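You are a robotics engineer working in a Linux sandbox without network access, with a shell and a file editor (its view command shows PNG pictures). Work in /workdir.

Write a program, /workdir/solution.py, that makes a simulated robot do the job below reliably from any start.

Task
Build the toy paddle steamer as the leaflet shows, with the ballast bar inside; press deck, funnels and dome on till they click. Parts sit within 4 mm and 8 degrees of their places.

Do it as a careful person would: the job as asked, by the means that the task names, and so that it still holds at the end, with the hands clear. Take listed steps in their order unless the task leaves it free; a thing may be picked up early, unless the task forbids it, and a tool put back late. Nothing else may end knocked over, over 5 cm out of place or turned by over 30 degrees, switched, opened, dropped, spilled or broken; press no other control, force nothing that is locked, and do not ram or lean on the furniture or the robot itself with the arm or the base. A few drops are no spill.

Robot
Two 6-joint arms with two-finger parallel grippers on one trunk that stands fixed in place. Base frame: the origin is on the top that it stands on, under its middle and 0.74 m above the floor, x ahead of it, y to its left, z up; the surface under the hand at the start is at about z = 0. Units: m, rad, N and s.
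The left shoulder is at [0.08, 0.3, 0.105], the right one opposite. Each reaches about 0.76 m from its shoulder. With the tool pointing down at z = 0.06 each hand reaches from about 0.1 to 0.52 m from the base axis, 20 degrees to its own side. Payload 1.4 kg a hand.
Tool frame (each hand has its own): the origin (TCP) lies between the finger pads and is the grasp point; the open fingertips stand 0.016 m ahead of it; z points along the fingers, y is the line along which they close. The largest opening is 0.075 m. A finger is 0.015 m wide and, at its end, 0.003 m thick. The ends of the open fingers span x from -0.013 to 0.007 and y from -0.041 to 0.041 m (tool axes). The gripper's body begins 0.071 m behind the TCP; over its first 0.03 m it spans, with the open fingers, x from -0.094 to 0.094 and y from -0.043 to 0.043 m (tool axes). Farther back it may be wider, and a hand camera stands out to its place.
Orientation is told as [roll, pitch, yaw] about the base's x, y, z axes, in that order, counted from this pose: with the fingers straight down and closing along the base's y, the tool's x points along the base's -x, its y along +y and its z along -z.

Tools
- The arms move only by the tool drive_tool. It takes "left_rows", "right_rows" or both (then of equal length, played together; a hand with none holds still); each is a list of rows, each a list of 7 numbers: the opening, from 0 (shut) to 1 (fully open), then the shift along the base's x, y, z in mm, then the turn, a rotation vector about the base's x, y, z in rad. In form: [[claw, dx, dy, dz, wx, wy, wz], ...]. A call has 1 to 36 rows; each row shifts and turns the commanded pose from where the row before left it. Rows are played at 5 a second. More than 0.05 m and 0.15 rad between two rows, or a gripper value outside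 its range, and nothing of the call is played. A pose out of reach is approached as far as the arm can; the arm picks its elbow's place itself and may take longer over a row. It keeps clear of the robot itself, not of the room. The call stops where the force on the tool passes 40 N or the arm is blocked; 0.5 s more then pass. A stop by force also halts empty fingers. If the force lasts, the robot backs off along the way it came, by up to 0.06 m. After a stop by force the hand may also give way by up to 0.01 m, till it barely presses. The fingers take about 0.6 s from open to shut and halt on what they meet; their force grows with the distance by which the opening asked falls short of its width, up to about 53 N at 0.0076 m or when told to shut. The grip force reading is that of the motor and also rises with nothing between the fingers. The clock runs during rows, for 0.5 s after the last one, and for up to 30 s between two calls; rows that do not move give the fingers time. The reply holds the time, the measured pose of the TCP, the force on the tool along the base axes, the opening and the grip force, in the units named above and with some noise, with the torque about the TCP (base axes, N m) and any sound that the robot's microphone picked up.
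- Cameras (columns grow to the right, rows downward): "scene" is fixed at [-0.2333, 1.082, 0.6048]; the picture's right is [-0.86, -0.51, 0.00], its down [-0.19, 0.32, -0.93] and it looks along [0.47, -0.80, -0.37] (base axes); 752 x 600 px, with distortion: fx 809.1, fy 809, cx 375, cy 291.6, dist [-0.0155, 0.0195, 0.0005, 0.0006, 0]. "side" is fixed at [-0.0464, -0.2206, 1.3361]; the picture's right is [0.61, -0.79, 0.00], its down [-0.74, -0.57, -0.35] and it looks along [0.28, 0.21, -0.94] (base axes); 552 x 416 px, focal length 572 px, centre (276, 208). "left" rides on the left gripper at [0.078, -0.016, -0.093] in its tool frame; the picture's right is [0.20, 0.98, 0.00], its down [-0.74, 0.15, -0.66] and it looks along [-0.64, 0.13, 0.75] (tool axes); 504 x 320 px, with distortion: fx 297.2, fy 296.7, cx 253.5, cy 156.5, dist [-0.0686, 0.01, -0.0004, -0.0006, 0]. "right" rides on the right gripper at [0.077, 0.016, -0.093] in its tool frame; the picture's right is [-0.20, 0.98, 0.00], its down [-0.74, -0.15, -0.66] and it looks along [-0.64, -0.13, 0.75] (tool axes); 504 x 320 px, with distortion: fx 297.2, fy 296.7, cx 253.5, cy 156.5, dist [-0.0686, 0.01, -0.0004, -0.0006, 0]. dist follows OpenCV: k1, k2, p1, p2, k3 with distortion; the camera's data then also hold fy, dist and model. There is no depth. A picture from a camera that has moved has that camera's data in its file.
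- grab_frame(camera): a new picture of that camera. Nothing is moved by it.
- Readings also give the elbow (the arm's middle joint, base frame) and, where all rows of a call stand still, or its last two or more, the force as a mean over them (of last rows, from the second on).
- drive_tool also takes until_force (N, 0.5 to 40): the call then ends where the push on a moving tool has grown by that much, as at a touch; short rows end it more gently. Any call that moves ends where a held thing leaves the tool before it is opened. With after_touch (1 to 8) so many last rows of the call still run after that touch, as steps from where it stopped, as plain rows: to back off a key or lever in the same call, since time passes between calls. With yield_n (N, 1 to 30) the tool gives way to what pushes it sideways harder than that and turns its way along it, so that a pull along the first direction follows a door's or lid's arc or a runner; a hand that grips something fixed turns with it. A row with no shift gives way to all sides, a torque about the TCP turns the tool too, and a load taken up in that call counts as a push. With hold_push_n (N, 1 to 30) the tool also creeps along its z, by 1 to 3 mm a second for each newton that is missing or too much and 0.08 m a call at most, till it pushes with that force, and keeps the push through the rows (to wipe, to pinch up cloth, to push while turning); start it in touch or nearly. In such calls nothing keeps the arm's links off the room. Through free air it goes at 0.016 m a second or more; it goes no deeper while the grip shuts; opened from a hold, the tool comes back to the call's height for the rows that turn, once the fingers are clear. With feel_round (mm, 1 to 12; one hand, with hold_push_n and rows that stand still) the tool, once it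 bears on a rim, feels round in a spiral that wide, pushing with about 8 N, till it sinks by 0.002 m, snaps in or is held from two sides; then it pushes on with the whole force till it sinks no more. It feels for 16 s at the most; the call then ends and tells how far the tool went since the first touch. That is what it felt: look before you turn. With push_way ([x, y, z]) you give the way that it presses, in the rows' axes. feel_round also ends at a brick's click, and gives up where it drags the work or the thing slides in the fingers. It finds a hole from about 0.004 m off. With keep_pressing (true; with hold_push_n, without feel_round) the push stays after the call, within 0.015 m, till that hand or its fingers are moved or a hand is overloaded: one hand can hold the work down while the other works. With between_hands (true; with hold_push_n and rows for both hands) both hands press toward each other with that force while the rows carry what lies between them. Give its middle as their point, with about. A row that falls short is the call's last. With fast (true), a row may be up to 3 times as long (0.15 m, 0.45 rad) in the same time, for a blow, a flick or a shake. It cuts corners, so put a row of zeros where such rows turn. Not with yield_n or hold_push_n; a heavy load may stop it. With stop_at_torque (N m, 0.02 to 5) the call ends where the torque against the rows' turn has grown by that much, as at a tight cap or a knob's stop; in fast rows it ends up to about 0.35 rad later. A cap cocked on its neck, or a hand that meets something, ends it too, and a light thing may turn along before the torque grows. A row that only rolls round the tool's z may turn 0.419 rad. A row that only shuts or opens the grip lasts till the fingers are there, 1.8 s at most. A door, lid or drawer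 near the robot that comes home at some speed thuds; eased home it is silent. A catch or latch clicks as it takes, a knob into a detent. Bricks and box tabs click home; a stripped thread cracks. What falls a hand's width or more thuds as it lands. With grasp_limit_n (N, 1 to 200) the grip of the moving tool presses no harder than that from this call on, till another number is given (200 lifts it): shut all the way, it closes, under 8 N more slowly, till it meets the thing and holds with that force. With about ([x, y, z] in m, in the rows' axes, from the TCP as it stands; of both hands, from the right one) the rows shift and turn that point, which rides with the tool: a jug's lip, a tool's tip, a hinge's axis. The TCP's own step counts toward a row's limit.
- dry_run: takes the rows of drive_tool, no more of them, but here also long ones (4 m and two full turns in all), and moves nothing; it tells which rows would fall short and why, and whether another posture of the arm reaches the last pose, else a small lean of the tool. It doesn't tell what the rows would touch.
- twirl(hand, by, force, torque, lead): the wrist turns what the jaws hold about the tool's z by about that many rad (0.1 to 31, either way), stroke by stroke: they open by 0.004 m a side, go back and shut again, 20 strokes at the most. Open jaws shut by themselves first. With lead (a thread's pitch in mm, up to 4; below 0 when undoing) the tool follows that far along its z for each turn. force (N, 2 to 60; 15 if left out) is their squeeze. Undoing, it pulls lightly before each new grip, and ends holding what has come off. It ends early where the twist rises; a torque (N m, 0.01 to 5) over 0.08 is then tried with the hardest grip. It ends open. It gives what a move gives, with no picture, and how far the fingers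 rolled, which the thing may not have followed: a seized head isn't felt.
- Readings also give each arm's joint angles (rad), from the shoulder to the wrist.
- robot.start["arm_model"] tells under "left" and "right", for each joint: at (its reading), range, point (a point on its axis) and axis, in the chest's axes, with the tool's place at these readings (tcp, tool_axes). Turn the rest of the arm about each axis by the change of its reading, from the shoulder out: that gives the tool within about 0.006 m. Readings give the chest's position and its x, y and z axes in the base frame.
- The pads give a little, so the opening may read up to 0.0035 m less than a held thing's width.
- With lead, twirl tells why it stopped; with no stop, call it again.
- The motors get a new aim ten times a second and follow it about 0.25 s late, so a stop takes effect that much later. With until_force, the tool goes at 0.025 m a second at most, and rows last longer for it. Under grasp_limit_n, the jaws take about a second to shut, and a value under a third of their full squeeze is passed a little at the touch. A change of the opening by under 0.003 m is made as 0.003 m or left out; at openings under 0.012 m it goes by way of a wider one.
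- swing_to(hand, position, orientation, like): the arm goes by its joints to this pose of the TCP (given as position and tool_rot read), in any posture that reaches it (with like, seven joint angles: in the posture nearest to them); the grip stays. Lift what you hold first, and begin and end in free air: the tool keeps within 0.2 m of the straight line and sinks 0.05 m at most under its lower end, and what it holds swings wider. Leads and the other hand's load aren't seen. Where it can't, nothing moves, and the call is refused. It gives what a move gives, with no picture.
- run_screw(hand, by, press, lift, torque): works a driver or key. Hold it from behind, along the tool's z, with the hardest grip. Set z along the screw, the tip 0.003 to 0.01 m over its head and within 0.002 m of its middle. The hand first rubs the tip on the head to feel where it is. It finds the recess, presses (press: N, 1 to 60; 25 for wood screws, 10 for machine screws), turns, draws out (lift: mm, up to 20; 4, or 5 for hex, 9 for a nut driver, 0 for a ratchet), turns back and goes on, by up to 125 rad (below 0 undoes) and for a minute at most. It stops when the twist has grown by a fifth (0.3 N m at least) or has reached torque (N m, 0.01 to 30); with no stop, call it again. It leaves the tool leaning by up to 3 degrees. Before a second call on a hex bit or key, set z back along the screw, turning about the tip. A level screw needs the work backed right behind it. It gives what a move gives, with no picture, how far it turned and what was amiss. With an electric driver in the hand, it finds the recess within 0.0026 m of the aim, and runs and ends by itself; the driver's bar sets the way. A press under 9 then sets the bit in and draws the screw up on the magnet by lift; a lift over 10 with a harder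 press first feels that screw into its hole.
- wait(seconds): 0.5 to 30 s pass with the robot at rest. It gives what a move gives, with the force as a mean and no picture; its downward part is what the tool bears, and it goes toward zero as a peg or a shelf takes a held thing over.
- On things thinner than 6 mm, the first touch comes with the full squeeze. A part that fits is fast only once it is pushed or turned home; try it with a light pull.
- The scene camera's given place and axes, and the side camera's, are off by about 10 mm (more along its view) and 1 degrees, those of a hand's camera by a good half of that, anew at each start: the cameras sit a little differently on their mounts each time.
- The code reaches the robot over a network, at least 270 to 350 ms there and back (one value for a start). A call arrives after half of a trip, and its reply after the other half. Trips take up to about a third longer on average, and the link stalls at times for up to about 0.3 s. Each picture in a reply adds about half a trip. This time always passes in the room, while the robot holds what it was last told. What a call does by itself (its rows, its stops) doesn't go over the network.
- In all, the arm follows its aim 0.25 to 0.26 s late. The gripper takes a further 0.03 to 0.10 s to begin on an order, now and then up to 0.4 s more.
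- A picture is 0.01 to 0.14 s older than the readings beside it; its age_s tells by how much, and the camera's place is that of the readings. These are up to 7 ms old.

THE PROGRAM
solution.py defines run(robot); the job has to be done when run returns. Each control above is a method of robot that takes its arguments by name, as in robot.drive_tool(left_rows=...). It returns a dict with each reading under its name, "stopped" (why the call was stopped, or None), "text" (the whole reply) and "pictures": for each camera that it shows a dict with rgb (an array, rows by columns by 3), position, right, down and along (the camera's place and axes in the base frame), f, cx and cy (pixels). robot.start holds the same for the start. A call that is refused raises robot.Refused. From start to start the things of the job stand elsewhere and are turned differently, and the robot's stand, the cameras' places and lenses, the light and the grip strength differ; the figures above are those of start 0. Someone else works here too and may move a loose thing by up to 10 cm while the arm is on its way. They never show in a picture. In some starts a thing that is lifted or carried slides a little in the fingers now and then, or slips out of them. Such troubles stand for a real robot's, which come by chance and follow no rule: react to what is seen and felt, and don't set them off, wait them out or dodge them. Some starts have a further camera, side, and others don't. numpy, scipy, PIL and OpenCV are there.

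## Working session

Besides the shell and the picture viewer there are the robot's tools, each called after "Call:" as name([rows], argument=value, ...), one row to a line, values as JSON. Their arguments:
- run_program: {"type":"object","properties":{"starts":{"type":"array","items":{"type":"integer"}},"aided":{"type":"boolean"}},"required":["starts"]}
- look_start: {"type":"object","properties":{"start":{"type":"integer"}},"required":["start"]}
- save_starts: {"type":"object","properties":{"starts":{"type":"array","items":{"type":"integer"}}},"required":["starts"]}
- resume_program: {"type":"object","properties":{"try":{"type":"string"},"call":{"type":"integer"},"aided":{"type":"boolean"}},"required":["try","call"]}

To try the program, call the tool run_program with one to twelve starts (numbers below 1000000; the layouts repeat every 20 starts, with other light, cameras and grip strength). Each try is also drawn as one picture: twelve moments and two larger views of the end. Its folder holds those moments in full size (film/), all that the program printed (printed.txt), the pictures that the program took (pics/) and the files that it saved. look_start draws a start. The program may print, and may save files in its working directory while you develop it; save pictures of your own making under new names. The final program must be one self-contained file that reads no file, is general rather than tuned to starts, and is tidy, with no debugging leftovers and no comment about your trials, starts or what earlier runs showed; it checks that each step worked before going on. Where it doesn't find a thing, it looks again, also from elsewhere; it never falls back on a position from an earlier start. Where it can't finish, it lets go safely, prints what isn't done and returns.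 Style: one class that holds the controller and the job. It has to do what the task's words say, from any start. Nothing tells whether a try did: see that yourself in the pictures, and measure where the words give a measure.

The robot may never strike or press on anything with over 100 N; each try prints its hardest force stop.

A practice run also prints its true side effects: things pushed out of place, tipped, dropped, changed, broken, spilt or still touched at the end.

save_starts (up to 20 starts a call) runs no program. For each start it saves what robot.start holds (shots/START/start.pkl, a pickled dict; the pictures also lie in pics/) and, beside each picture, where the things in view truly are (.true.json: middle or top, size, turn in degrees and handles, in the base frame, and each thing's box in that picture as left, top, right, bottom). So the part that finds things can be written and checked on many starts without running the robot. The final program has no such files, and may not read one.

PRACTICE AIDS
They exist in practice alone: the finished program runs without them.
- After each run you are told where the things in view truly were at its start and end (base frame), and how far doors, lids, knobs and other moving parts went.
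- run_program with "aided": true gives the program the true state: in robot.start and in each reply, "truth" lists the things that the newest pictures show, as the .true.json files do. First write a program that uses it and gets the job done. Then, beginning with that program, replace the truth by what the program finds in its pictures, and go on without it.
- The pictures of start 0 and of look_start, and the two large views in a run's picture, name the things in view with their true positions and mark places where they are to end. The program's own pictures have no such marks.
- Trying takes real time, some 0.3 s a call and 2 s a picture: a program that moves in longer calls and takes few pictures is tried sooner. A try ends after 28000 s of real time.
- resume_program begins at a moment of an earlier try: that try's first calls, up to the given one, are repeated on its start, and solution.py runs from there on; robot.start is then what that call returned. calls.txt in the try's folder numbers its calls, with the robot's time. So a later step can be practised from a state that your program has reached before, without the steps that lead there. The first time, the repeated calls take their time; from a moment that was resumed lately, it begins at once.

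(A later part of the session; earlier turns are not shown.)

Call:
run_program(starts=[66,63,72,61,65,71,73,74,75,77,78,79], aided=true)

```text
start 66: the program ran to its end; ended at 2275 s after 1371 calls; force stops 4, the hardest at 58 N; side effects: none; picture: runs/023_start66/film.png
truly, at the start (base frame, m): ballast bar middle [0.423, 0.18, 0.017], turned 98.0 degrees; paddle wheel middle [0.22, 0.179, 0.036], turned -90.0 degrees; toy cabin middle [0.148, 0.295, 0.02], turned 99.0 degrees; cabin roof middle [0.415, -0.22, 0.03], turned -90.0 degrees; toy wheelhouse middle [0.434, -0.403, 0.023], turned -104.0 degrees; toy lifebuoy middle [0.179, -0.354, 0.014], turned -147.0 degrees; toy barrel middle [0.176, 0.066, 0.022], turned -75.0 degrees; toy mast middle [0.225, -0.21, 0.049], turned -90.0 degrees; toy deck middle [0.332, 0.279, 0.04], turned 112.0 degrees; toy funnel middle [0.369, 0.073, 0.02], turned 53.0 degrees; toy funnel middle [0.364, -0.104, 0.02], turned -97.0 degrees; wheelhouse dome middle [0.322, -0.376, 0.018], turned 167.0 degrees; yellow t-shirt middle [0.274, 0.514, 0.032], its own corners (two of the hem, then the upper outer ends) [[0.185, 0.506, 0.002], [0.259, 0.519, 0.001], [0.318, 0.416, 0.001], [0.215, 0.59, 0.001]], the middle of its top edge [0.361, 0.491, 0.002], 22% lying open; toy hull middle [0.295, -0.019, 0.037], turned -90.0 degrees; grey work board middle [0.315, -0.02, 0.02], turned -90.0 degrees; paddle steamer leaflet middle [0.565, -0.02, 0.133], turned -90.0 degrees
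truly, at the end (base frame, m): ballast bar middle [0.29, -0.011, 0.023], turned -90.0 degrees; paddle wheel middle [0.289, 0.112, 0.043], turned -90.0 degrees; toy cabin middle [0.153, 0.295, 0.02], turned 92.0 degrees; cabin roof middle [0.415, -0.22, 0.03], turned -90.0 degrees; toy wheelhouse middle [0.434, -0.403, 0.023], turned -104.0 degrees; toy lifebuoy middle [0.29, 0.056, 0.054], turned 93.0 degrees; toy barrel middle [0.29, -0.086, 0.062], turned 153.0 degrees; toy mast middle [0.225, -0.21, 0.049], turned -90.0 degrees; toy deck middle [0.29, -0.012, 0.068], turned -90.0 degrees; toy funnel middle [0.367, 0.075, 0.02], turned 127.0 degrees; toy funnel middle [0.362, -0.104, 0.02], turned -170.0 degrees; wheelhouse dome middle [0.322, -0.376, 0.018], turned 167.0 degrees; yellow t-shirt middle [0.274, 0.514, 0.032], its own corners (two of the hem, then the upper outer ends) [[0.185, 0.506, 0.002], [0.259, 0.519, 0.001], [0.318, 0.416, 0.001], [0.215, 0.59, 0.001]], the middle of its top edge [0.361, 0.491, 0.002], 22% lying open
Mishap: the deck has shifted in the fingers
Mishap: the deck cannot be put down the way it is held
Mishap: the barrel is not where it was
Mishap: the left arm stopped: out of reach
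Mishap: no hand can get at the cabin
Mishap: the left arm stopped: stopped in row 21 (left hand): the force on the tool passed its limit at 49 N (the readings are from after the stop); the commanded pose is now the measured one
Mishap: no hand can get at the cabin
Mishap: no hand can get at the cabin
Mishap: the left arm stopped: stopped in row 36 (left hand): the force on the tool passed its limit at 48 N (the readings are from after the stop); the commanded pose is now the measured one
Mishap: no hand can get at the cabin
Mishap: no hand can get at the cabin
Mishap: the left arm stopped: stopped in row 21 (left hand): the force on the tool passed its limit at 58 N (the readings are from after the stop); the commanded pose is now the measured one
Mishap: no hand can get at the cabin
Mishap: no hand can get at the cabin
Mishap: the left arm stopped: stopped in row 6 (left hand): the force on the tool passed its limit at 48 N (the readings are from after the stop); the commanded pose is now the measured one
Not on, or not heard to click: cabin, roof, rear funnel, front funnel, wheelhouse, dome, mast
calls 1371 real 2951 cpu 214 sim 2274.8 MB 354

start 63: the program ran to its end; ended at 1559 s after 753 calls; force stops 0; side effects: none; picture: runs/023_start63/film.png
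truly, at the start (base frame, m): ballast bar middle [0.312, 0.344, 0.016], turned 25.0 degrees; paddle wheel middle [0.22, 0.179, 0.036], turned -90.0 degrees; toy cabin middle [0.315, 0.25, 0.023], turned -90.0 degrees; cabin roof middle [0.415, -0.22, 0.03], turned -90.0 degrees; toy wheelhouse middle [0.166, -0.291, 0.028], turned 31.0 degrees; toy lifebuoy middle [0.249, -0.385, 0.012], turned 143.0 degrees; toy barrel middle [0.162, -0.409, 0.01], turned 173.0 degrees; toy mast middle [0.225, -0.21, 0.049], turned -90.0 degrees; toy deck middle [0.415, 0.215, 0.04], turned -90.0 degrees; toy funnel middle [0.359, 0.009, 0.02], turned 88.0 degrees; toy funnel middle [0.403, 0.022, 0.02], turned -28.0 degrees; wheelhouse dome middle [0.471, -0.33, 0.016], turned 110.0 degrees; yellow t-shirt middle [0.274, 0.514, 0.032], its own corners (two of the hem, then the upper outer ends) [[0.185, 0.506, 0.002], [0.259, 0.519, 0.001], [0.318, 0.416, 0.001], [0.215, 0.59, 0.001]], the middle of its top edge [0.361, 0.491, 0.002], 22% lying open; toy hull middle [0.295, -0.019, 0.037], turned -90.0 degrees; grey work board middle [0.315, -0.02, 0.02], turned -90.0 degrees; paddle steamer leaflet middle [0.565, -0.02, 0.133], turned -90.0 degrees
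truly, at the end (base frame, m): ballast bar middle [0.292, -0.009, 0.023], turned -89.0 degrees; paddle wheel middle [0.29, 0.117, 0.043], turned -89.0 degrees; toy cabin middle [0.293, -0.012, 0.063], turned -88.0 degrees; cabin roof middle [0.293, -0.012, 0.088], turned -89.0 degrees; toy wheelhouse middle [0.294, -0.048, 0.105], turned 91.0 degrees; toy lifebuoy middle [0.292, 0.06, 0.054], turned -85.0 degrees; toy mast middle [0.295, -0.126, 0.087], turned -74.0 degrees; toy deck middle [0.293, -0.008, 0.068], turned -89.0 degrees; toy funnel middle [0.292, 0.026, 0.108], turned -28.0 degrees; toy funnel middle [0.293, -0.014, 0.108], turned 106.0 degrees; wheelhouse dome middle [0.294, -0.048, 0.125], turned -172.0 degrees; yellow t-shirt middle [0.274, 0.514, 0.032], its own corners (two of the hem, then the upper outer ends) [[0.185, 0.506, 0.002], [0.259, 0.519, 0.001], [0.318, 0.416, 0.001], [0.215, 0.59, 0.001]], the middle of its top edge [0.361, 0.491, 0.002], 22% lying open
Mishap: something is in the way of the right hand
The steamer is built.
calls 753 real 2571 cpu 126 sim 1558.8 MB 326

start 72: the program ran to its end; ended at 1438 s after 668 calls; force stops 0; side effects: none; picture: runs/023_start72/film.png
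truly, at the start (base frame, m): ballast bar middle [0.235, 0.349, 0.017], turned -70.0 degrees; paddle wheel middle [0.22, 0.229, 0.036], turned -90.0 degrees; toy cabin middle [0.315, 0.3, 0.023], turned -90.0 degrees; cabin roof middle [0.415, -0.17, 0.03], turned -90.0 degrees; toy wheelhouse middle [0.274, -0.306, 0.028], turned -87.0 degrees; toy lifebuoy middle [0.15, -0.223, 0.01], turned 148.0 degrees; toy barrel middle [0.232, -0.031, 0.022], turned -92.0 degrees; toy mast middle [0.225, -0.16, 0.049], turned -90.0 degrees; toy deck middle [0.474, 0.333, 0.039], turned -41.0 degrees; toy funnel middle [0.387, 0.051, 0.02], turned -40.0 degrees; toy funnel middle [0.282, -0.243, 0.02], turned 55.0 degrees; wheelhouse dome middle [0.166, -0.297, 0.018], turned 75.0 degrees; grey work board middle [0.315, 0.03, 0.02], turned -90.0 degrees; yellow t-shirt middle [0.274, 0.564, 0.032], its own corners (two of the hem, then the upper outer ends) [[0.185, 0.556, 0.002], [0.259, 0.569, 0.001], [0.318, 0.466, 0.001], [0.215, 0.64, 0.001]], the middle of its top edge [0.361, 0.541, 0.002], 22% lying open; paddle steamer leaflet middle [0.565, 0.03, 0.133], turned -90.0 degrees; toy hull middle [0.295, 0.031, 0.037], turned -90.0 degrees
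truly, at the end (base frame, m): ballast bar middle [0.292, 0.038, 0.023], turned -90.0 degrees; paddle wheel middle [0.291, 0.163, 0.043], turned -89.0 degrees; toy cabin middle [0.293, 0.034, 0.063], turned -90.0 degrees; cabin roof middle [0.293, 0.034, 0.088], turned -89.0 degrees; toy wheelhouse middle [0.293, -0.001, 0.105], turned 90.0 degrees; toy lifebuoy middle [0.292, 0.108, 0.054], turned -29.0 degrees; toy barrel middle [0.293, -0.035, 0.062], turned -108.0 degrees; toy mast middle [0.294, -0.079, 0.087], turned -89.0 degrees; toy deck middle [0.292, 0.039, 0.068], turned -89.0 degrees; toy funnel middle [0.292, 0.073, 0.108], turned 87.0 degrees; toy funnel middle [0.292, 0.033, 0.108], turned -59.0 degrees; wheelhouse dome middle [0.293, -0.001, 0.125], turned -45.0 degrees; yellow t-shirt middle [0.274, 0.564, 0.032], its own corners (two of the hem, then the upper outer ends) [[0.185, 0.556, 0.002], [0.259, 0.569, 0.001], [0.318, 0.466, 0.001], [0.215, 0.64, 0.001]], the middle of its top edge [0.361, 0.541, 0.002], 22% lying open
Mishap: the front funnel cannot be put down the way it is held
The steamer is built.
calls 668 real 2355 cpu 112 sim 1437.5 MB 338

start 61: the program ran to its end; ended at 1602 s after 741 calls; force stops 0; side effects: none; picture: runs/023_start61/film.png
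truly, at the start (base frame, m): ballast bar middle [0.411, 0.377, 0.017], turned 155.0 degrees; paddle wheel middle [0.22, 0.329, 0.036], turned -90.0 degrees; toy cabin middle [0.189, 0.443, 0.023], turned 118.0 degrees; cabin roof middle [0.415, -0.07, 0.03], turned -90.0 degrees; toy wheelhouse middle [0.284, -0.193, 0.028], turned 83.0 degrees; toy lifebuoy middle [0.152, -0.229, 0.01], turned 20.0 degrees; toy barrel middle [0.342, -0.203, 0.022], turned 156.0 degrees; toy mast middle [0.225, -0.06, 0.049], turned -90.0 degrees; toy deck middle [0.454, 0.451, 0.04], turned 175.0 degrees; toy funnel middle [0.397, 0.026, 0.02], turned 37.0 degrees; toy funnel middle [0.437, 0.145, 0.02], turned -95.0 degrees; wheelhouse dome middle [0.461, -0.237, 0.016], turned 97.0 degrees; grey work board middle [0.315, 0.13, 0.02], turned -90.0 degrees; toy hull middle [0.295, 0.131, 0.037], turned -90.0 degrees; paddle steamer leaflet middle [0.573, 0.107, 0.133], turned -90.0 degrees; yellow t-shirt middle [0.274, 0.664, 0.032], its own corners (two of the hem, then the upper outer ends) [[0.185, 0.656, 0.002], [0.259, 0.669, 0.001], [0.318, 0.566, 0.001], [0.215, 0.74, 0.001]], the middle of its top edge [0.361, 0.641, 0.002], 22% lying open
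truly, at the end (base frame, m): ballast bar middle [0.297, 0.141, 0.023], turned 89.0 degrees; paddle wheel middle [0.3, 0.265, 0.043], turned 89.0 degrees; toy cabin middle [0.298, 0.135, 0.063], turned -91.0 degrees; cabin roof middle [0.298, 0.136, 0.088], turned -90.0 degrees; toy wheelhouse middle [0.298, 0.1, 0.105], turned 89.0 degrees; toy lifebuoy middle [0.299, 0.209, 0.054], turned -44.0 degrees; toy barrel middle [0.296, 0.066, 0.062], turned 4.0 degrees; toy mast middle [0.295, 0.023, 0.087], turned 59.0 degrees; toy deck middle [0.298, 0.14, 0.068], turned -91.0 degrees; toy funnel middle [0.298, 0.134, 0.108], turned -121.0 degrees; toy funnel middle [0.299, 0.174, 0.108], turned -135.0 degrees; wheelhouse dome middle [0.298, 0.1, 0.125], turned -101.0 degrees; yellow t-shirt middle [0.274, 0.664, 0.032], its own corners (two of the hem, then the upper outer ends) [[0.185, 0.656, 0.002], [0.259, 0.669, 0.001], [0.318, 0.566, 0.001], [0.215, 0.74, 0.001]], the middle of its top edge [0.361, 0.641, 0.002], 22% lying open; toy hull middle [0.298, 0.135, 0.037], turned -91.0 degrees; grey work board middle [0.315, 0.13, 0.02], turned -90.0 degrees
Mishap: the cabin has shifted in the fingers
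The steamer is built.
calls 741 real 2652 cpu 128 sim 1601.4 MB 341

start 65: the program ran to its end; ended at 1716 s after 794 calls; force stops 0; side effects: none; picture: runs/023_start65/film.png
truly, at the start (base frame, m): ballast bar middle [0.282, 0.226, 0.017], turned -25.0 degrees; paddle wheel middle [0.27, 0.129, 0.036], turned -90.0 degrees; toy cabin middle [0.225, -0.006, 0.023], turned -73.0 degrees; cabin roof middle [0.465, -0.27, 0.03], turned -90.0 degrees; toy wheelhouse middle [0.414, -0.409, 0.028], turned -169.0 degrees; toy lifebuoy middle [0.256, -0.405, 0.014], turned 149.0 degrees; toy barrel middle [0.293, -0.347, 0.022], turned 74.0 degrees; toy mast middle [0.275, -0.26, 0.049], turned -90.0 degrees; toy deck middle [0.427, 0.205, 0.04], turned -14.0 degrees; toy funnel middle [0.447, -0.185, 0.02], turned -99.0 degrees; toy funnel middle [0.392, -0.271, 0.02], turned -178.0 degrees; wheelhouse dome middle [0.349, -0.403, 0.018], turned -122.0 degrees; yellow t-shirt middle [0.324, 0.464, 0.032], its own corners (two of the hem, then the upper outer ends) [[0.235, 0.456, 0.002], [0.309, 0.469, 0.001], [0.368, 0.366, 0.001], [0.265, 0.54, 0.001]], the middle of its top edge [0.411, 0.441, 0.002], 22% lying open; toy hull middle [0.345, -0.069, 0.037], turned -90.0 degrees; grey work board middle [0.365, -0.07, 0.02], turned -90.0 degrees; paddle steamer leaflet middle [0.615, -0.07, 0.133], turned -90.0 degrees
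truly, at the end (base frame, m): ballast bar middle [0.343, -0.061, 0.023], turned -90.0 degrees; paddle wheel middle [0.341, 0.064, 0.043], turned -89.0 degrees; toy cabin middle [0.344, -0.065, 0.063], turned -89.0 degrees; cabin roof middle [0.343, -0.065, 0.088], turned -90.0 degrees; toy wheelhouse middle [0.343, -0.101, 0.105], turned 0.0 degrees; toy lifebuoy middle [0.343, 0.009, 0.054], turned -60.0 degrees; toy barrel middle [0.345, -0.135, 0.062], turned 168.0 degrees; toy mast middle [0.345, -0.179, 0.087], turned 42.0 degrees; toy deck middle [0.343, -0.061, 0.068], turned -89.0 degrees; toy funnel middle [0.343, -0.027, 0.108], turned 60.0 degrees; toy funnel middle [0.343, -0.067, 0.108], turned -180.0 degrees; wheelhouse dome middle [0.343, -0.101, 0.125], turned -77.0 degrees; yellow t-shirt middle [0.324, 0.464, 0.032], its own corners (two of the hem, then the upper outer ends) [[0.235, 0.456, 0.002], [0.309, 0.469, 0.001], [0.368, 0.366, 0.001], [0.265, 0.54, 0.001]], the middle of its top edge [0.411, 0.441, 0.002], 22% lying open; toy hull middle [0.343, -0.066, 0.037], turned -89.0 degrees
Mishap: the mast has shifted in the fingers
Mishap: the mast has shifted in the fingers
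Mishap: the mast has shifted in the fingers
Mishap: the mast has shifted in the fingers
Mishap: the mast is not between the fingers
The steamer is built.
calls 794 real 2826 cpu 137 sim 1715.8 MB 336

start 71: the program ran to its end; ended at 1349 s after 716 calls; force stops 0; side effects: none; picture: runs/023_start71/film.png
truly, at the start (base frame, m): ballast bar middle [0.268, 0.213, 0.017], turned -96.0 degrees; paddle wheel middle [0.22, 0.129, 0.036], turned -90.0 degrees; toy cabin middle [0.158, 0.019, 0.022], turned -120.0 degrees; cabin roof middle [0.415, -0.27, 0.03], turned -90.0 degrees; toy wheelhouse middle [0.461, -0.452, 0.019], turned -163.0 degrees; toy lifebuoy middle [0.15, -0.416, 0.01], turned 22.0 degrees; toy barrel middle [0.394, -0.443, 0.013], turned 153.0 degrees; toy mast middle [0.225, -0.26, 0.049], turned -90.0 degrees; toy deck middle [0.422, 0.244, 0.04], turned 105.0 degrees; toy funnel middle [0.37, -0.14, 0.02], turned 121.0 degrees; toy funnel middle [0.383, -0.097, 0.02], turned 153.0 degrees; wheelhouse dome middle [0.236, -0.408, 0.018], turned -26.0 degrees; yellow t-shirt middle [0.274, 0.464, 0.032], its own corners (two of the hem, then the upper outer ends) [[0.185, 0.456, 0.002], [0.259, 0.469, 0.001], [0.318, 0.366, 0.001], [0.215, 0.54, 0.001]], the middle of its top edge [0.361, 0.441, 0.002], 22% lying open; toy hull middle [0.295, -0.069, 0.037], turned -90.0 degrees; grey work board middle [0.315, -0.07, 0.02], turned -90.0 degrees; paddle steamer leaflet middle [0.565, -0.07, 0.133], turned -90.0 degrees
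truly, at the end (base frame, m): ballast bar middle [0.295, -0.059, 0.023], turned -92.0 degrees; paddle wheel middle [0.296, 0.065, 0.043], turned -90.0 degrees; toy cabin middle [0.295, -0.064, 0.063], turned -91.0 degrees; cabin roof middle [0.295, -0.064, 0.088], turned -92.0 degrees; toy wheelhouse middle [0.294, -0.1, 0.105], turned -2.0 degrees; toy lifebuoy middle [0.296, 0.01, 0.054], turned -143.0 degrees; toy barrel middle [0.295, -0.133, 0.062], turned 2.0 degrees; toy mast middle [0.294, -0.177, 0.087], turned 104.0 degrees; toy deck middle [0.296, -0.059, 0.068], turned -91.0 degrees; toy funnel middle [0.296, -0.065, 0.108], turned -151.0 degrees; toy funnel middle [0.296, -0.025, 0.108], turned -137.0 degrees; wheelhouse dome middle [0.294, -0.1, 0.125], turned 63.0 degrees; yellow t-shirt middle [0.274, 0.464, 0.032], its own corners (two of the hem, then the upper outer ends) [[0.185, 0.456, 0.002], [0.259, 0.469, 0.001], [0.318, 0.366, 0.001], [0.215, 0.54, 0.001]], the middle of its top edge [0.361, 0.441, 0.002], 22% lying open; toy hull middle [0.296, -0.065, 0.037], turned -90.0 degrees; grey work board middle [0.315, -0.07, 0.02], turned -90.0 degrees
Mishap: no hand can get at the lifebuoy
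The steamer is built.
calls 716 real 2121 cpu 108 sim 1349.0 MB 341

start 73: the program ran to its end; ended at 1733 s after 819 calls; force stops 0; side effects: none; picture: runs/023_start73/film.png
truly, at the start (base frame, m): ballast bar middle [0.263, 0.354, 0.017], turned -90.0 degrees; paddle wheel middle [0.27, 0.279, 0.036], turned -90.0 degrees; toy cabin middle [0.28, 0.437, 0.023], turned 177.0 degrees; cabin roof middle [0.465, -0.12, 0.03], turned -90.0 degrees; toy wheelhouse middle [0.202, -0.256, 0.025], turned 28.0 degrees; toy lifebuoy middle [0.321, -0.289, 0.011], turned 172.0 degrees; toy barrel middle [0.462, -0.313, 0.01], turned -174.0 degrees; toy mast middle [0.275, -0.11, 0.049], turned -90.0 degrees; toy deck middle [0.514, 0.403, 0.04], turned 8.0 degrees; toy funnel middle [0.424, 0.031, 0.02], turned 156.0 degrees; toy funnel middle [0.451, 0.139, 0.02], turned 157.0 degrees; wheelhouse dome middle [0.521, -0.224, 0.016], turned -81.0 degrees; grey work board middle [0.365, 0.08, 0.02], turned -90.0 degrees; toy hull middle [0.345, 0.081, 0.037], turned -90.0 degrees; paddle steamer leaflet middle [0.621, 0.07, 0.133], turned -91.0 degrees; yellow t-shirt middle [0.324, 0.614, 0.032], its own corners (two of the hem, then the upper outer ends) [[0.235, 0.606, 0.002], [0.309, 0.619, 0.001], [0.368, 0.516, 0.001], [0.265, 0.69, 0.001]], the middle of its top edge [0.411, 0.591, 0.002], 22% lying open
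truly, at the end (base frame, m): ballast bar middle [0.343, 0.089, 0.023], turned 90.0 degrees; paddle wheel middle [0.342, 0.213, 0.043], turned 90.0 degrees; toy cabin middle [0.343, 0.085, 0.063], turned -89.0 degrees; cabin roof middle [0.343, 0.085, 0.088], turned -90.0 degrees; toy wheelhouse middle [0.343, 0.049, 0.105], turned 91.0 degrees; toy lifebuoy middle [0.342, 0.159, 0.054], turned -102.0 degrees; toy barrel middle [0.343, 0.016, 0.062], turned 6.0 degrees; toy mast middle [0.344, -0.028, 0.087], turned 60.0 degrees; toy deck middle [0.343, 0.09, 0.068], turned -90.0 degrees; toy funnel middle [0.342, 0.124, 0.108], turned -28.0 degrees; toy funnel middle [0.343, 0.084, 0.108], turned -158.0 degrees; wheelhouse dome middle [0.343, 0.049, 0.125], turned -3.0 degrees; yellow t-shirt middle [0.324, 0.614, 0.032], its own corners (two of the hem, then the upper outer ends) [[0.235, 0.606, 0.002], [0.309, 0.619, 0.001], [0.368, 0.516, 0.001], [0.265, 0.69, 0.001]], the middle of its top edge [0.411, 0.591, 0.002], 22% lying open; toy hull middle [0.343, 0.084, 0.037], turned -90.0 degrees; grey work board middle [0.365, 0.08, 0.02], turned -90.0 degrees
Mishap: something is in the way of the right hand
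Mishap: something is in the way of the left hand
The steamer is built.
calls 819 real 2772 cpu 125 sim 1732.5 MB 340

start 74: the program ran to its end; ended at 1627 s after 846 calls; force stops 0; side effects: none; picture: runs/023_start74/film.png
truly, at the start (base frame, m): ballast bar middle [0.208, 0.307, 0.015], turned 71.0 degrees; paddle wheel middle [0.27, 0.229, 0.036], turned -90.0 degrees; toy cabin middle [0.364, 0.347, 0.023], turned 1.0 degrees; cabin roof middle [0.465, -0.17, 0.03], turned -90.0 degrees; toy wheelhouse middle [0.349, -0.324, 0.028], turned -73.0 degrees; toy lifebuoy middle [0.212, -0.21, 0.013], turned 122.0 degrees; toy barrel middle [0.242, -0.278, 0.022], turned -147.0 degrees; toy mast middle [0.275, -0.16, 0.049], turned -90.0 degrees; toy deck middle [0.446, 0.206, 0.04], turned -100.0 degrees; toy funnel middle [0.498, -0.262, 0.02], turned 105.0 degrees; toy funnel middle [0.384, -0.161, 0.02], turned 75.0 degrees; wheelhouse dome middle [0.411, -0.272, 0.018], turned -166.0 degrees; grey work board middle [0.365, 0.03, 0.02], turned -90.0 degrees; paddle steamer leaflet middle [0.625, 0.103, 0.133], turned -90.0 degrees; yellow t-shirt middle [0.324, 0.564, 0.032], its own corners (two of the hem, then the upper outer ends) [[0.235, 0.556, 0.002], [0.309, 0.569, 0.001], [0.368, 0.466, 0.001], [0.265, 0.64, 0.001]], the middle of its top edge [0.411, 0.541, 0.002], 22% lying open; toy hull middle [0.345, 0.031, 0.037], turned -90.0 degrees
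truly, at the end (base frame, m): ballast bar middle [0.337, 0.042, 0.023], turned 91.0 degrees; paddle wheel middle [0.339, 0.166, 0.043], turned 91.0 degrees; toy cabin middle [0.337, 0.037, 0.063], turned -90.0 degrees; cabin roof middle [0.338, 0.036, 0.088], turned -88.0 degrees; toy wheelhouse middle [0.339, 0.0, 0.105], turned 1.0 degrees; toy lifebuoy middle [0.337, 0.11, 0.054], turned 149.0 degrees; toy barrel middle [0.339, -0.033, 0.062], turned -11.0 degrees; toy mast middle [0.339, -0.077, 0.087], turned -88.0 degrees; toy deck middle [0.338, 0.041, 0.068], turned -90.0 degrees; toy funnel middle [0.338, 0.035, 0.108], turned -43.0 degrees; toy funnel middle [0.338, 0.075, 0.108], turned 178.0 degrees; wheelhouse dome middle [0.339, 0.0, 0.125], turned -150.0 degrees; yellow t-shirt middle [0.324, 0.564, 0.032], its own corners (two of the hem, then the upper outer ends) [[0.235, 0.556, 0.002], [0.309, 0.569, 0.001], [0.368, 0.466, 0.001], [0.265, 0.64, 0.001]], the middle of its top edge [0.411, 0.541, 0.002], 22% lying open
Mishap: the left arm stopped: out of reach
The steamer is built.
calls 846 real 2701 cpu 131 sim 1627.3 MB 341

start 75: the program ran to its end; ended at 1494 s after 731 calls; force stops 0; side effects: none; picture: runs/023_start75/film.png
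truly, at the start (base frame, m): ballast bar middle [0.201, 0.202, 0.014], turned -17.0 degrees; paddle wheel middle [0.27, 0.129, 0.036], turned -90.0 degrees; toy cabin middle [0.33, 0.269, 0.023], turned -32.0 degrees; cabin roof middle [0.465, -0.27, 0.03], turned -90.0 degrees; toy wheelhouse middle [0.531, -0.416, 0.024], turned -121.0 degrees; toy lifebuoy middle [0.371, -0.437, 0.011], turned -166.0 degrees; toy barrel middle [0.2, -0.334, 0.013], turned 82.0 degrees; toy mast middle [0.275, -0.26, 0.049], turned -90.0 degrees; toy deck middle [0.465, 0.165, 0.04], turned -90.0 degrees; toy funnel middle [0.477, -0.149, 0.02], turned 141.0 degrees; toy funnel middle [0.339, -0.25, 0.02], turned -166.0 degrees; wheelhouse dome middle [0.28, -0.445, 0.014], turned -52.0 degrees; yellow t-shirt middle [0.324, 0.464, 0.032], its own corners (two of the hem, then the upper outer ends) [[0.235, 0.456, 0.002], [0.309, 0.469, 0.001], [0.368, 0.366, 0.001], [0.265, 0.54, 0.001]], the middle of its top edge [0.411, 0.441, 0.002], 22% lying open; toy hull middle [0.345, -0.069, 0.037], turned -90.0 degrees; grey work board middle [0.365, -0.07, 0.02], turned -90.0 degrees; paddle steamer leaflet middle [0.615, -0.07, 0.133], turned -90.0 degrees
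truly, at the end (base frame, m): ballast bar middle [0.344, -0.063, 0.023], turned 90.0 degrees; paddle wheel middle [0.344, 0.062, 0.043], turned -90.0 degrees; toy cabin middle [0.345, -0.067, 0.063], turned -89.0 degrees; cabin roof middle [0.345, -0.067, 0.088], turned -89.0 degrees; toy wheelhouse middle [0.346, -0.103, 0.105], turned 1.0 degrees; toy lifebuoy middle [0.345, 0.006, 0.054], turned 25.0 degrees; toy barrel middle [0.344, -0.137, 0.062], turned 171.0 degrees; toy mast middle [0.344, -0.18, 0.087], turned 75.0 degrees; toy deck middle [0.345, -0.062, 0.068], turned -90.0 degrees; toy funnel middle [0.345, -0.028, 0.108], turned 106.0 degrees; toy funnel middle [0.345, -0.068, 0.108], turned -90.0 degrees; wheelhouse dome middle [0.346, -0.103, 0.125], turned 128.0 degrees; yellow t-shirt middle [0.324, 0.464, 0.032], its own corners (two of the hem, then the upper outer ends) [[0.235, 0.456, 0.002], [0.309, 0.469, 0.001], [0.368, 0.366, 0.001], [0.265, 0.54, 0.001]], the middle of its top edge [0.411, 0.441, 0.002], 22% lying open; toy hull middle [0.345, -0.068, 0.037], turned -90.0 degrees
The steamer is built.
calls 731 real 2559 cpu 119 sim 1494.3 MB 345

start 77: the program ran to its end; ended at 1580 s after 757 calls; force stops 0; side effects: none; picture: runs/023_start77/film.png
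truly, at the start (base frame, m): ballast bar middle [0.159, 0.069, 0.016], turned 142.0 degrees; paddle wheel middle [0.22, 0.179, 0.036], turned -90.0 degrees; toy cabin middle [0.289, 0.314, 0.023], turned -117.0 degrees; cabin roof middle [0.415, -0.22, 0.03], turned -90.0 degrees; toy wheelhouse middle [0.27, -0.361, 0.028], turned -146.0 degrees; toy lifebuoy middle [0.172, -0.353, 0.014], turned -128.0 degrees; toy barrel middle [0.373, -0.377, 0.022], turned -20.0 degrees; toy mast middle [0.225, -0.21, 0.049], turned -90.0 degrees; toy deck middle [0.415, 0.215, 0.04], turned -90.0 degrees; toy funnel middle [0.495, -0.275, 0.011], turned -165.0 degrees; toy funnel middle [0.276, -0.294, 0.02], turned -151.0 degrees; wheelhouse dome middle [0.415, -0.33, 0.018], turned -90.0 degrees; yellow t-shirt middle [0.274, 0.514, 0.032], its own corners (two of the hem, then the upper outer ends) [[0.185, 0.506, 0.002], [0.259, 0.519, 0.001], [0.318, 0.416, 0.001], [0.215, 0.59, 0.001]], the middle of its top edge [0.361, 0.491, 0.002], 22% lying open; toy hull middle [0.295, -0.019, 0.037], turned -90.0 degrees; grey work board middle [0.315, -0.02, 0.02], turned -90.0 degrees; paddle steamer leaflet middle [0.565, -0.02, 0.133], turned -90.0 degrees
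truly, at the end (base frame, m): ballast bar middle [0.294, -0.012, 0.023], turned 89.0 degrees; paddle wheel middle [0.294, 0.112, 0.043], turned -90.0 degrees; toy cabin middle [0.295, -0.017, 0.063], turned -90.0 degrees; cabin roof middle [0.294, -0.017, 0.088], turned -90.0 degrees; toy wheelhouse middle [0.294, -0.053, 0.105], turned -90.0 degrees; toy lifebuoy middle [0.294, 0.057, 0.054], turned 113.0 degrees; toy barrel middle [0.294, -0.086, 0.062], turned 71.0 degrees; toy mast middle [0.293, -0.13, 0.087], turned -87.0 degrees; toy deck middle [0.294, -0.012, 0.068], turned -90.0 degrees; toy funnel middle [0.294, 0.022, 0.108], turned 165.0 degrees; toy funnel middle [0.294, -0.018, 0.108], turned -180.0 degrees; wheelhouse dome middle [0.294, -0.053, 0.125], turned 104.0 degrees; yellow t-shirt middle [0.274, 0.514, 0.032], its own corners (two of the hem, then the upper outer ends) [[0.185, 0.506, 0.002], [0.259, 0.519, 0.001], [0.318, 0.416, 0.001], [0.215, 0.59, 0.001]], the middle of its top edge [0.361, 0.491, 0.002], 22% lying open
Mishap: the rear funnel is not where it was
The steamer is built.
calls 757 real 2633 cpu 131 sim 1580.1 MB 343

start 78: the program ran to its end; ended at 1654 s after 807 calls; force stops 0; side effects: none; picture: runs/023_start78/film.png
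truly, at the start (base frame, m): ballast bar middle [0.22, 0.323, 0.017], turned -111.0 degrees; paddle wheel middle [0.27, 0.229, 0.036], turned -90.0 degrees; toy cabin middle [0.234, 0.095, 0.023], turned 31.0 degrees; cabin roof middle [0.465, -0.17, 0.03], turned -90.0 degrees; toy wheelhouse middle [0.23, -0.195, 0.028], turned -74.0 degrees; toy lifebuoy middle [0.412, -0.271, 0.014], turned -166.0 degrees; toy barrel middle [0.441, -0.364, 0.01], turned 4.0 degrees; toy mast middle [0.275, -0.16, 0.049], turned -90.0 degrees; toy deck middle [0.511, 0.338, 0.04], turned -144.0 degrees; toy funnel middle [0.471, -0.013, 0.02], turned -143.0 degrees; toy funnel middle [0.487, -0.267, 0.02], turned 129.0 degrees; wheelhouse dome middle [0.304, -0.277, 0.018], turned -177.0 degrees; grey work board middle [0.365, 0.03, 0.02], turned -90.0 degrees; yellow t-shirt middle [0.324, 0.564, 0.032], its own corners (two of the hem, then the upper outer ends) [[0.235, 0.556, 0.002], [0.309, 0.569, 0.001], [0.368, 0.466, 0.001], [0.265, 0.64, 0.001]], the middle of its top edge [0.411, 0.541, 0.002], 22% lying open; toy hull middle [0.345, 0.031, 0.037], turned -90.0 degrees; paddle steamer leaflet middle [0.615, 0.03, 0.133], turned -90.0 degrees
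truly, at the end (base frame, m): ballast bar middle [0.341, 0.04, 0.023], turned 91.0 degrees; paddle wheel middle [0.342, 0.164, 0.043], turned -89.0 degrees; toy cabin middle [0.342, 0.034, 0.063], turned -89.0 degrees; cabin roof middle [0.342, 0.035, 0.088], turned -88.0 degrees; toy wheelhouse middle [0.344, -0.001, 0.105], turned 92.0 degrees; toy lifebuoy middle [0.341, 0.109, 0.054], turned -89.0 degrees; toy barrel middle [0.343, -0.034, 0.062], turned 24.0 degrees; toy mast middle [0.343, -0.079, 0.087], turned 137.0 degrees; toy deck middle [0.341, 0.04, 0.068], turned -89.0 degrees; toy funnel middle [0.341, 0.074, 0.108], turned 76.0 degrees; toy funnel middle [0.342, 0.034, 0.108], turned 157.0 degrees; wheelhouse dome middle [0.344, -0.001, 0.125], turned 170.0 degrees; yellow t-shirt middle [0.324, 0.564, 0.032], its own corners (two of the hem, then the upper outer ends) [[0.235, 0.556, 0.002], [0.309, 0.569, 0.001], [0.368, 0.466, 0.001], [0.265, 0.64, 0.001]], the middle of its top edge [0.411, 0.541, 0.002], 22% lying open
Mishap: something is in the way of the right hand
The steamer is built.
calls 807 real 2897 cpu 129 sim 1653.8 MB 341

start 79: the program ran to its end; ended at 1440 s after 662 calls; force stops 0; side effects: none; picture: runs/023_start79/film.png
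truly, at the start (base frame, m): ballast bar middle [0.2, 0.084, 0.017], turned -160.0 degrees; paddle wheel middle [0.22, 0.179, 0.036], turned -90.0 degrees; toy cabin middle [0.292, 0.32, 0.023], turned 69.0 degrees; cabin roof middle [0.415, -0.22, 0.03], turned -90.0 degrees; toy wheelhouse middle [0.479, -0.391, 0.023], turned 56.0 degrees; toy lifebuoy middle [0.176, -0.386, 0.012], turned -121.0 degrees; toy barrel middle [0.217, -0.299, 0.022], turned -123.0 degrees; toy mast middle [0.225, -0.21, 0.049], turned -90.0 degrees; toy deck middle [0.388, 0.275, 0.04], turned 92.0 degrees; toy funnel middle [0.368, 0.074, 0.02], turned 164.0 degrees; toy funnel middle [0.371, -0.118, 0.02], turned 99.0 degrees; wheelhouse dome middle [0.411, -0.372, 0.018], turned -98.0 degrees; yellow t-shirt middle [0.274, 0.514, 0.032], its own corners (two of the hem, then the upper outer ends) [[0.185, 0.506, 0.002], [0.259, 0.519, 0.001], [0.318, 0.416, 0.001], [0.215, 0.59, 0.001]], the middle of its top edge [0.361, 0.491, 0.002], 22% lying open; toy hull middle [0.295, -0.019, 0.037], turned -90.0 degrees; grey work board middle [0.315, -0.02, 0.02], turned -90.0 degrees; paddle steamer leaflet middle [0.565, -0.02, 0.133], turned -90.0 degrees
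truly, at the end (base frame, m): ballast bar middle [0.292, -0.011, 0.023], turned -91.0 degrees; paddle wheel middle [0.29, 0.114, 0.043], turned -90.0 degrees; toy cabin middle [0.292, -0.015, 0.063], turned -90.0 degrees; cabin roof middle [0.292, -0.016, 0.088], turned -90.0 degrees; toy wheelhouse middle [0.293, -0.051, 0.105], turned 180.0 degrees; toy lifebuoy middle [0.292, 0.058, 0.054], turned 16.0 degrees; toy barrel middle [0.292, -0.085, 0.062], turned 72.0 degrees; toy mast middle [0.293, -0.129, 0.087], turned -75.0 degrees; toy deck middle [0.292, -0.011, 0.068], turned -90.0 degrees; toy funnel middle [0.292, -0.017, 0.108], turned -153.0 degrees; toy funnel middle [0.292, 0.023, 0.108], turned -179.0 degrees; wheelhouse dome middle [0.293, -0.051, 0.125], turned 81.0 degrees; yellow t-shirt middle [0.274, 0.514, 0.032], its own corners (two of the hem, then the upper outer ends) [[0.185, 0.506, 0.002], [0.259, 0.519, 0.001], [0.318, 0.416, 0.001], [0.215, 0.59, 0.001]], the middle of its top edge [0.361, 0.491, 0.002], 22% lying open
Mishap: the front funnel has shifted in the fingers
Mishap: the front funnel cannot be put down the way it is held
The steamer is built.
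calls 662 real 2362 cpu 114 sim 1440.1 MB 344
```

```bash
cd /workdir; cp -r src dev/src_023; for s in 63 66 65 71 73 74 77 78 79 72 61; do echo "== $s"; grep -n "EXC\|!!.*stopped\|out of reach" runs/023_start$s/log.txt | cut -c1-190 | head -24; done; grep -n "inspect barrel" runs/023_start63/log.txt | cut -c1-250
```

```text
== 63
382:   EXC line_up right 0.001 RuntimeError('something is in the way of the right hand')
== 66
151:  EXC edge_in left RuntimeError('the deck has shifted in the fingers')
162:  EXC carry left hull RuntimeError('the deck cannot be put down the way it is held')
295:  EXC pick_up barrel RuntimeError('the barrel is not where it was')
376:    EXC drive left RuntimeError('the left arm stopped: out of reach')
473:  EXC plan cabin RuntimeError('no hand can get at the cabin')
519:   !! 576 stopped in row 21 (left hand): the force on the tool passed its limit at 49 N (the readings are from after the stop); the commanded pose is now the measured one ['stops so far:
520:    EXC drive left RuntimeError('the left arm stopped: stopped in row 21 (left hand): the force on the tool passed its limit at 49 N (the readings are from after the stop); the commanded
631:  EXC plan cabin RuntimeError('no hand can get at the cabin')
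738:  EXC plan cabin RuntimeError('no hand can get at the cabin')
807:   !! 828 stopped in row 36 (left hand): the force on the tool passed its limit at 48 N (the readings are from after the stop); the commanded pose is now the measured one ['stops so far:
808:    EXC drive left RuntimeError('the left arm stopped: stopped in row 36 (left hand): the force on the tool passed its limit at 48 N (the readings are from after the stop); the commanded
920:  EXC plan cabin RuntimeError('no hand can get at the cabin')
1027:  EXC plan cabin RuntimeError('no hand can get at the cabin')
1113:   !! 1097 stopped in row 21 (left hand): the force on the tool passed its limit at 58 N (the readings are from after the stop); the commanded pose is now the measured one ['stops so fa
1114:    EXC drive left RuntimeError('the left arm stopped: stopped in row 21 (left hand): the force on the tool passed its limit at 58 N (the readings are from after the stop); the commande
1223:  EXC plan cabin RuntimeError('no hand can get at the cabin')
1330:  EXC plan cabin RuntimeError('no hand can get at the cabin')
1418:   !! 1365 stopped in row 6 (left hand): the force on the tool passed its limit at 48 N (the readings are from after the stop); the commanded pose is now the measured one ['stops so far
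1419:    EXC drive left RuntimeError('the left arm stopped: stopped in row 6 (left hand): the force on the tool passed its limit at 48 N (the readings are from after the stop); the commanded
== 65
514:  EXC enter right 0.018 RuntimeError('the mast has shifted in the fingers')
527:  EXC enter right 0.018 RuntimeError('the mast has shifted in the fingers')
570:  EXC enter right 0.018 RuntimeError('the mast has shifted in the fingers')
589:  EXC enter right 0.018 RuntimeError('the mast has shifted in the fingers')
642:  EXC pick_up mast RuntimeError('the mast is not between the fingers')
== 71
267:  EXC plan lifebuoy RuntimeError('no hand can get at the lifebuoy')
== 73
201:   EXC line_up right RuntimeError('something is in the way of the right hand')
436:   EXC line_up left 0.001 RuntimeError('something is in the way of the left hand')
== 74
92:    EXC drive left RuntimeError('the left arm stopped: out of reach')
== 77
356:  EXC pick_up rear funnel RuntimeError('the rear funnel is not where it was')
== 78
534:   EXC line_up right RuntimeError('something is in the way of the right hand')
== 79
389:  EXC enter right 0.0125 RuntimeError('the front funnel has shifted in the fingers')
400:  EXC carry right deck RuntimeError('the front funnel cannot be put down the way it is held')
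== 72
404:  EXC carry right deck RuntimeError('the front funnel cannot be put down the way it is held')
== 61
301:  EXC enter left 0.0495 RuntimeError('the cabin has shifted in the fingers')
298: inspect barrel right #329x4 None off [ 0.1  0.5 -1.1] 81 [295.8 -84.1  60.2] y-90 t5 truth [294. -85.  62.] y-133 t0 est-true [ 1.8  0.9 -1.8]
```

View /workdir/runs/023_start66/film.png

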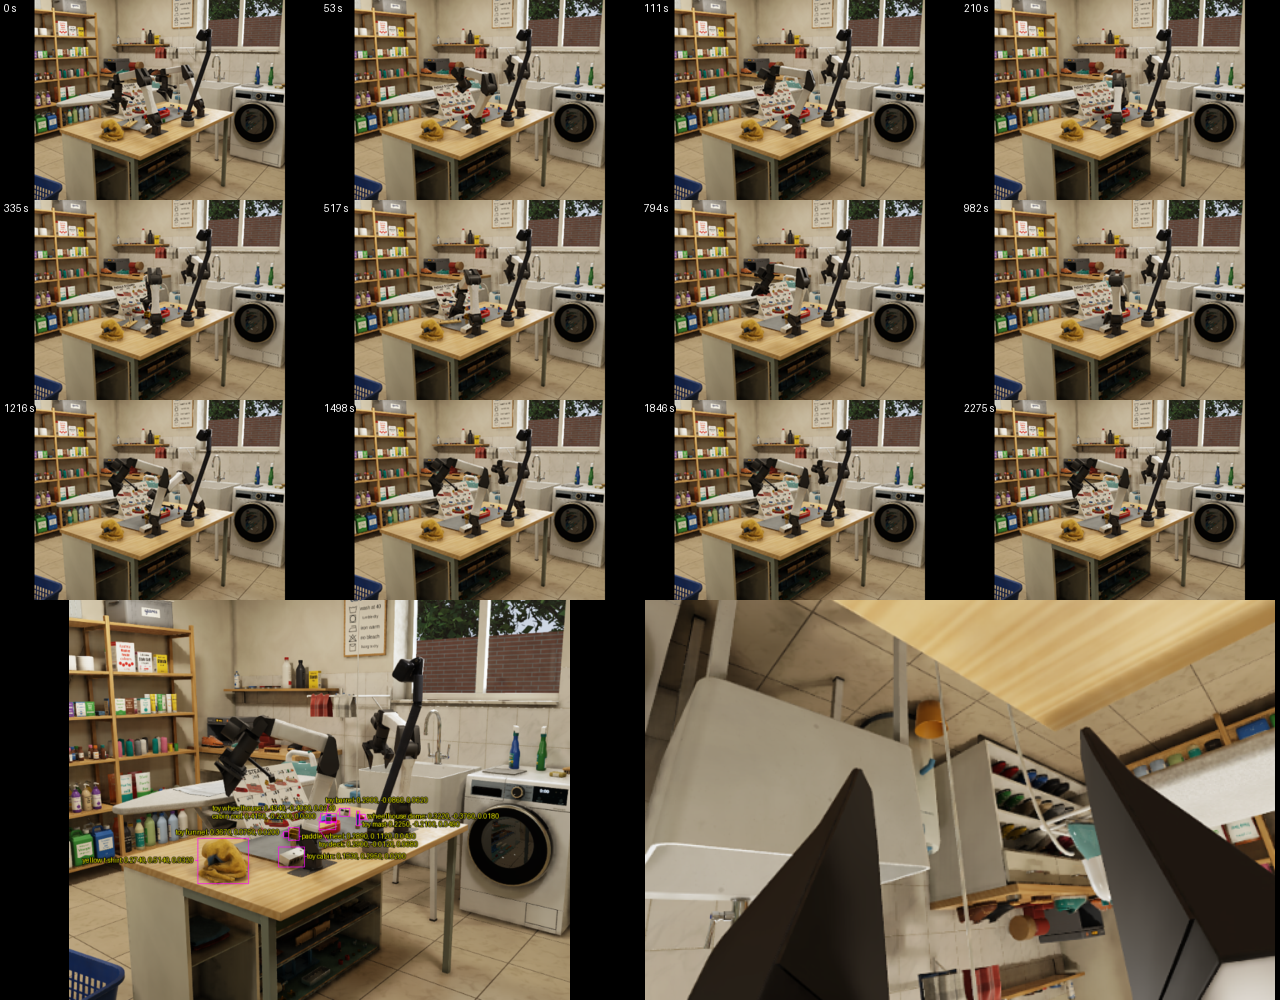

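```bash
cd /workdir; sed -n 335,378p runs/023_start66/log.txt | cut -c1-260; echo ...; sed -n 379,392p runs/023_start66/log.txt | cut -c1-200;  echo ...; sed -n 505,522p runs/023_start66/log.txt | cut -c1-260
```

```text
 > enter right 0.0125 #367 t=903
  look right #368 hull:0.71/2/549 deck:0.68/7/235 lifebu:0.59/0/30 barrel:0.86/2/113 funnel:0.80/1/45 | inhand [ 0.6  0.1 -0.5] [ 2.6 18.1 -0. ] off [-0.8 -1.3 27. ] 23
  line_up right #371x3 miss [  0.2  -0.2  -0.8 -19.9   7.5   1. ]
  look right #372 hull:0.69/3/562 deck:0.68/10/229 lifebu:0.68/0/24 barrel:0.83/2/113 roof:0.94/0/134 funnel:0.81/1/41 | inhand [ 0.6  0.  -0.5] [ 2.2 17.8 -0. ] off [ 0.1  0.8 16.9] 11
  line_up right #374x2 miss [  0.2  -0.2  -1.1 -14.5  13.2  -0.9]
  look right #375 hull:0.70/7/574 deck:0.70/13/247 lifebu:0.62/0/27 barrel:0.84/2/117 funnel:0.82/1/44 | inhand [ 0.6  0.  -0.5] [ 2.  17.7 -0. ] off [-1.2 -0.6 17.2] 2
  line_up right #378x3 miss [  0.1  -0.2  -1.  -19.4   8.8   2.2]
  look right #379 hull:0.70/5/565 deck:0.69/5/231 lifebu:0.67/0/24 barrel:0.83/2/117 funnel:0.80/1/41 | inhand [ 0.6  0.  -0.4] [ 1.7 17.3 -0. ] off [ 0.1  0.7 17.1] 9
  sink right 0.07546 #381x2 True left -0.5 F[-2.7 -2.1  0.9] w19.9
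  look right #382 hull:0.69/3/597 deck:0.69/5/215 barrel:0.81/2/115 roof:0.94/0/132 funnel:0.76/1/34 | inhand [ 0.6  0.  -0.3] [ 2.2 23.6 -0. ] off [ 0.4 -0.7  7.4] 39
  sink right 0.06703 #386x4 False left 1.0 F[-3.4 -3.4  3.7] w19.9
  look right #387 hull:0.72/3/605 deck:0.64/7/214 barrel:0.82/2/114 roof:0.95/0/126 funnel:0.92/1/26 | inhand [ 0.5  0.  -0.3] [ 1.4 20.2 -0. ] off [ 0.1 -0.5  0.9] 56
  foot_error barrel #387 [ 0.7 -1.   1.5] turn [-38.3 -41.3   1.4] truth [290. -86.  62.] y153 t2 est-true [-1.9 -1.2 -0.1]
 > let_go right #387 t=931
  set_opening right 0.0299 #389 F[-1.5 -1.8 -0.5] w29.9 g0
  glide right #390 miss [-0.8 -0.1 -0.4 -3.6  6.2  1. ] F[ 0.5 -0.7 -4.3] w29.9
  look right #391 hull:0.82/6/500 wheel:0.74/1/9 deck:0.71/2/235 lifebu:0.61/1/31 barrel:0.75/2/92 funnel:0.89/1/44
  look right #394 hull:0.76/3/338 wheel:0.53/1/20 deck:0.79/3/143 lifebu:0.94/0/12 barrel:0.74/1/100 funnel:0.83/8/97
 inspect barrel right #394x4 None off [ 0.5 -0.3  0.5] 13 [288.2 -87.9  61.4] y-90 t1 truth [290. -86.  62.] y153 t0 est-true [-1.8 -1.9 -0.6]
> mount cabin #394 t=944
 > locate cabin #394 t=944
   look right cabin #396 
   look right cabin #398 
   recognise cabin #398 0.91:227t@148,295 0.89:149t@149,296 0.37:-25t@131,288 0.39:-35t@178,291
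  examine cabin #398x4 True [145.8 295.2  22.3] y99 t11 truth [148. 295.  20.] y99 t11 est-true [-2.2  0.2  2.3] [2s]
   dry 400 left hand would fall short: row 19, 20, 21, 22, 23, 24, 25, 26 (row 19: the arm would meet
   dry 401 left hand would fall short: row 19, 20, 21, 22, 23, 24, 25, 26 (row 19: the arm would meet
   dry 402 left hand would fall short: row 20, 21, 22, 23, 24, 25 (row 20: the arm would meet the rob
   dry 403 left hand would fall short: row 19, 20, 21, 22, 23, 24, 25, 26 (row 19: the arm would meet
   dry 404 left hand would fall short: row 19, 20, 21, 22, 23, 24, 25, 26 (row 19: the arm would meet
   dry 405 left hand would fall short: row 20, 21, 22, 23, 24, 25 (row 20: the arm would meet the rob
   dry 406 left hand would fall short: row 19, 20, 21, 22, 23, 24, 25, 26 (row 19: the arm would meet
   dry 407 left hand would fall short: row 19, 20, 21, 22, 23, 24, 25, 26 (row 19: the arm would meet
   dry 408 left hand would fall short: row 20, 21, 22, 23, 24, 25 (row 20: the arm would meet the rob
   dry 409 left hand would fall short: row 23, 24, 25, 26 (row 23: the arm would meet the robot's bod
 plan cabin #410x12 left cost 6.79 w46 tilt 31 stop (array([366., 250.,   9.]), np.float64(1.0))
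 > pick_up cabin #410 t=965
  look left #412 cabin:0.92/2/160
  glide left #413 miss [ 0.5  0.3  0.1 -4.4  0.9  1.3] F[1.4 0.  2. ] w56.3
  glide left #414 miss [   5.3   10.9   16.6   89.8   41.  -107.8] F[ 3.3 -4.8  9.6] w56.3
  look left #415 cabin:0.91/6/192
    EXC drive left RuntimeError('the left arm stopped: out of reach')
> recover #419 t=992
 > clear_off #419 t=992
...
  glide left #420 miss [ -1.9   4.3 -12.2 -10.6  31.5 -36.6] F[8.  2.1 0.6] w56.3
   > fall_in_step left #421 t=1002
   > fall_in_step right #423 t=1005
 > check_boat #424 t=1006
  look right #426 hull:0.78/1/448 wheel:0.75/0/21 deck:0.80/0/124 lifebu:0.76/0/22 barrel:0.75/1/55
  look left #429 hull:0.79/2/464 wheel:0.75/0/51 deck:0.75/0/137 lifebu:0.62/0/33 barrel:0.80/0/30
  look right #432 hull:0.83/2/345 wheel:0.74/0/10 deck:0.81/2/115 lifebu:0.86/0/13 barrel:0.75/0/56 funnel:0.89/0/43
  look left #435 hull:0.66/2/292 wheel:0.87/0/73 deck:0.64/3/133 lifebu:0.81/0/34 barrel:0.76/0/23 funnel:0.62/0/53
> mount cabin #435 t=1039
 > locate cabin #435 t=1039
   look right cabin #438 
   look right cabin #440 
   recognise cabin #440 0.84:211t@153,296 0.84:143t@154,296 0.36:-27t@131,290 0.35:-32t@131,290
  examine cabin #440x5 True [150.2 295.4  22.3] y93 t14 truth [153. 295.  20.] y92 t15 est-true [-2.8  0.4  2.3]
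...
  examine cabin #562x4 True [148.5 295.8  22.9] y93 t14 truth [153. 295.  20.] y92 t15 est-true [-4.5  0.8  2.9] [3s]
   dry 564 left hand would fall short: row 22, 23, 24, 25, 26 (row 22: the arm would meet the robot's
   dry 565 left hand would fall short: row 22, 23, 24, 25, 26 (row 22: the arm would meet the robot's
   dry 566 left hand would fall short: row 23, 24, 25 (row 23: the arm would meet the robot's body; s
   dry 567 left hand would fall short: row 22, 23, 24, 25, 26 (row 22: the arm would meet the robot's
   dry 568 left hand would fall short: row 23, 24, 25 (row 23: the arm would meet the robot's body; s
   dry 569 left hand would fall short: row 22, 23, 24, 25, 26 (row 22: the arm would meet the robot's
   dry 570 left hand would fall short: row 22, 23, 24, 25, 26 (row 22: the arm would meet the robot's
   dry 571 left hand would fall short: row 22, 23, 24, 25, 26 (row 22: the arm would meet the robot's
   dry 572 left hand would fall short: row 23, 24, 25 (row 23: the arm would meet the robot's body; s
   dry 573 left hand would fall short: row 25 (row 25: the arm would meet the robot's body; short by 
   dry 574 left hand would fall short: row 24, 25, 26 (row 24: the arm would meet the robot's body; s
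 plan cabin #575x13 left cost 7.12 w46 tilt 33 stop (array([396., -10.,   9.]), np.float64(1.0))
 > pick_up cabin #575 t=1231
   !! 576 stopped in row 21 (left hand): the force on the tool passed its limit at 49 N (the readings are from after the stop); the commanded pose is now the measured one ['stops so far: 1, the hardest at 49 N', 'stopped in row 21 (left hand): the force on the
    EXC drive left RuntimeError('the left arm stopped: stopped in row 21 (left hand): the force on the tool passed its limit at 49 N (the readings are from after the stop); the commanded pose is now the measured one')
> recover #576 t=1241
 > clear_off #576 t=1241
```

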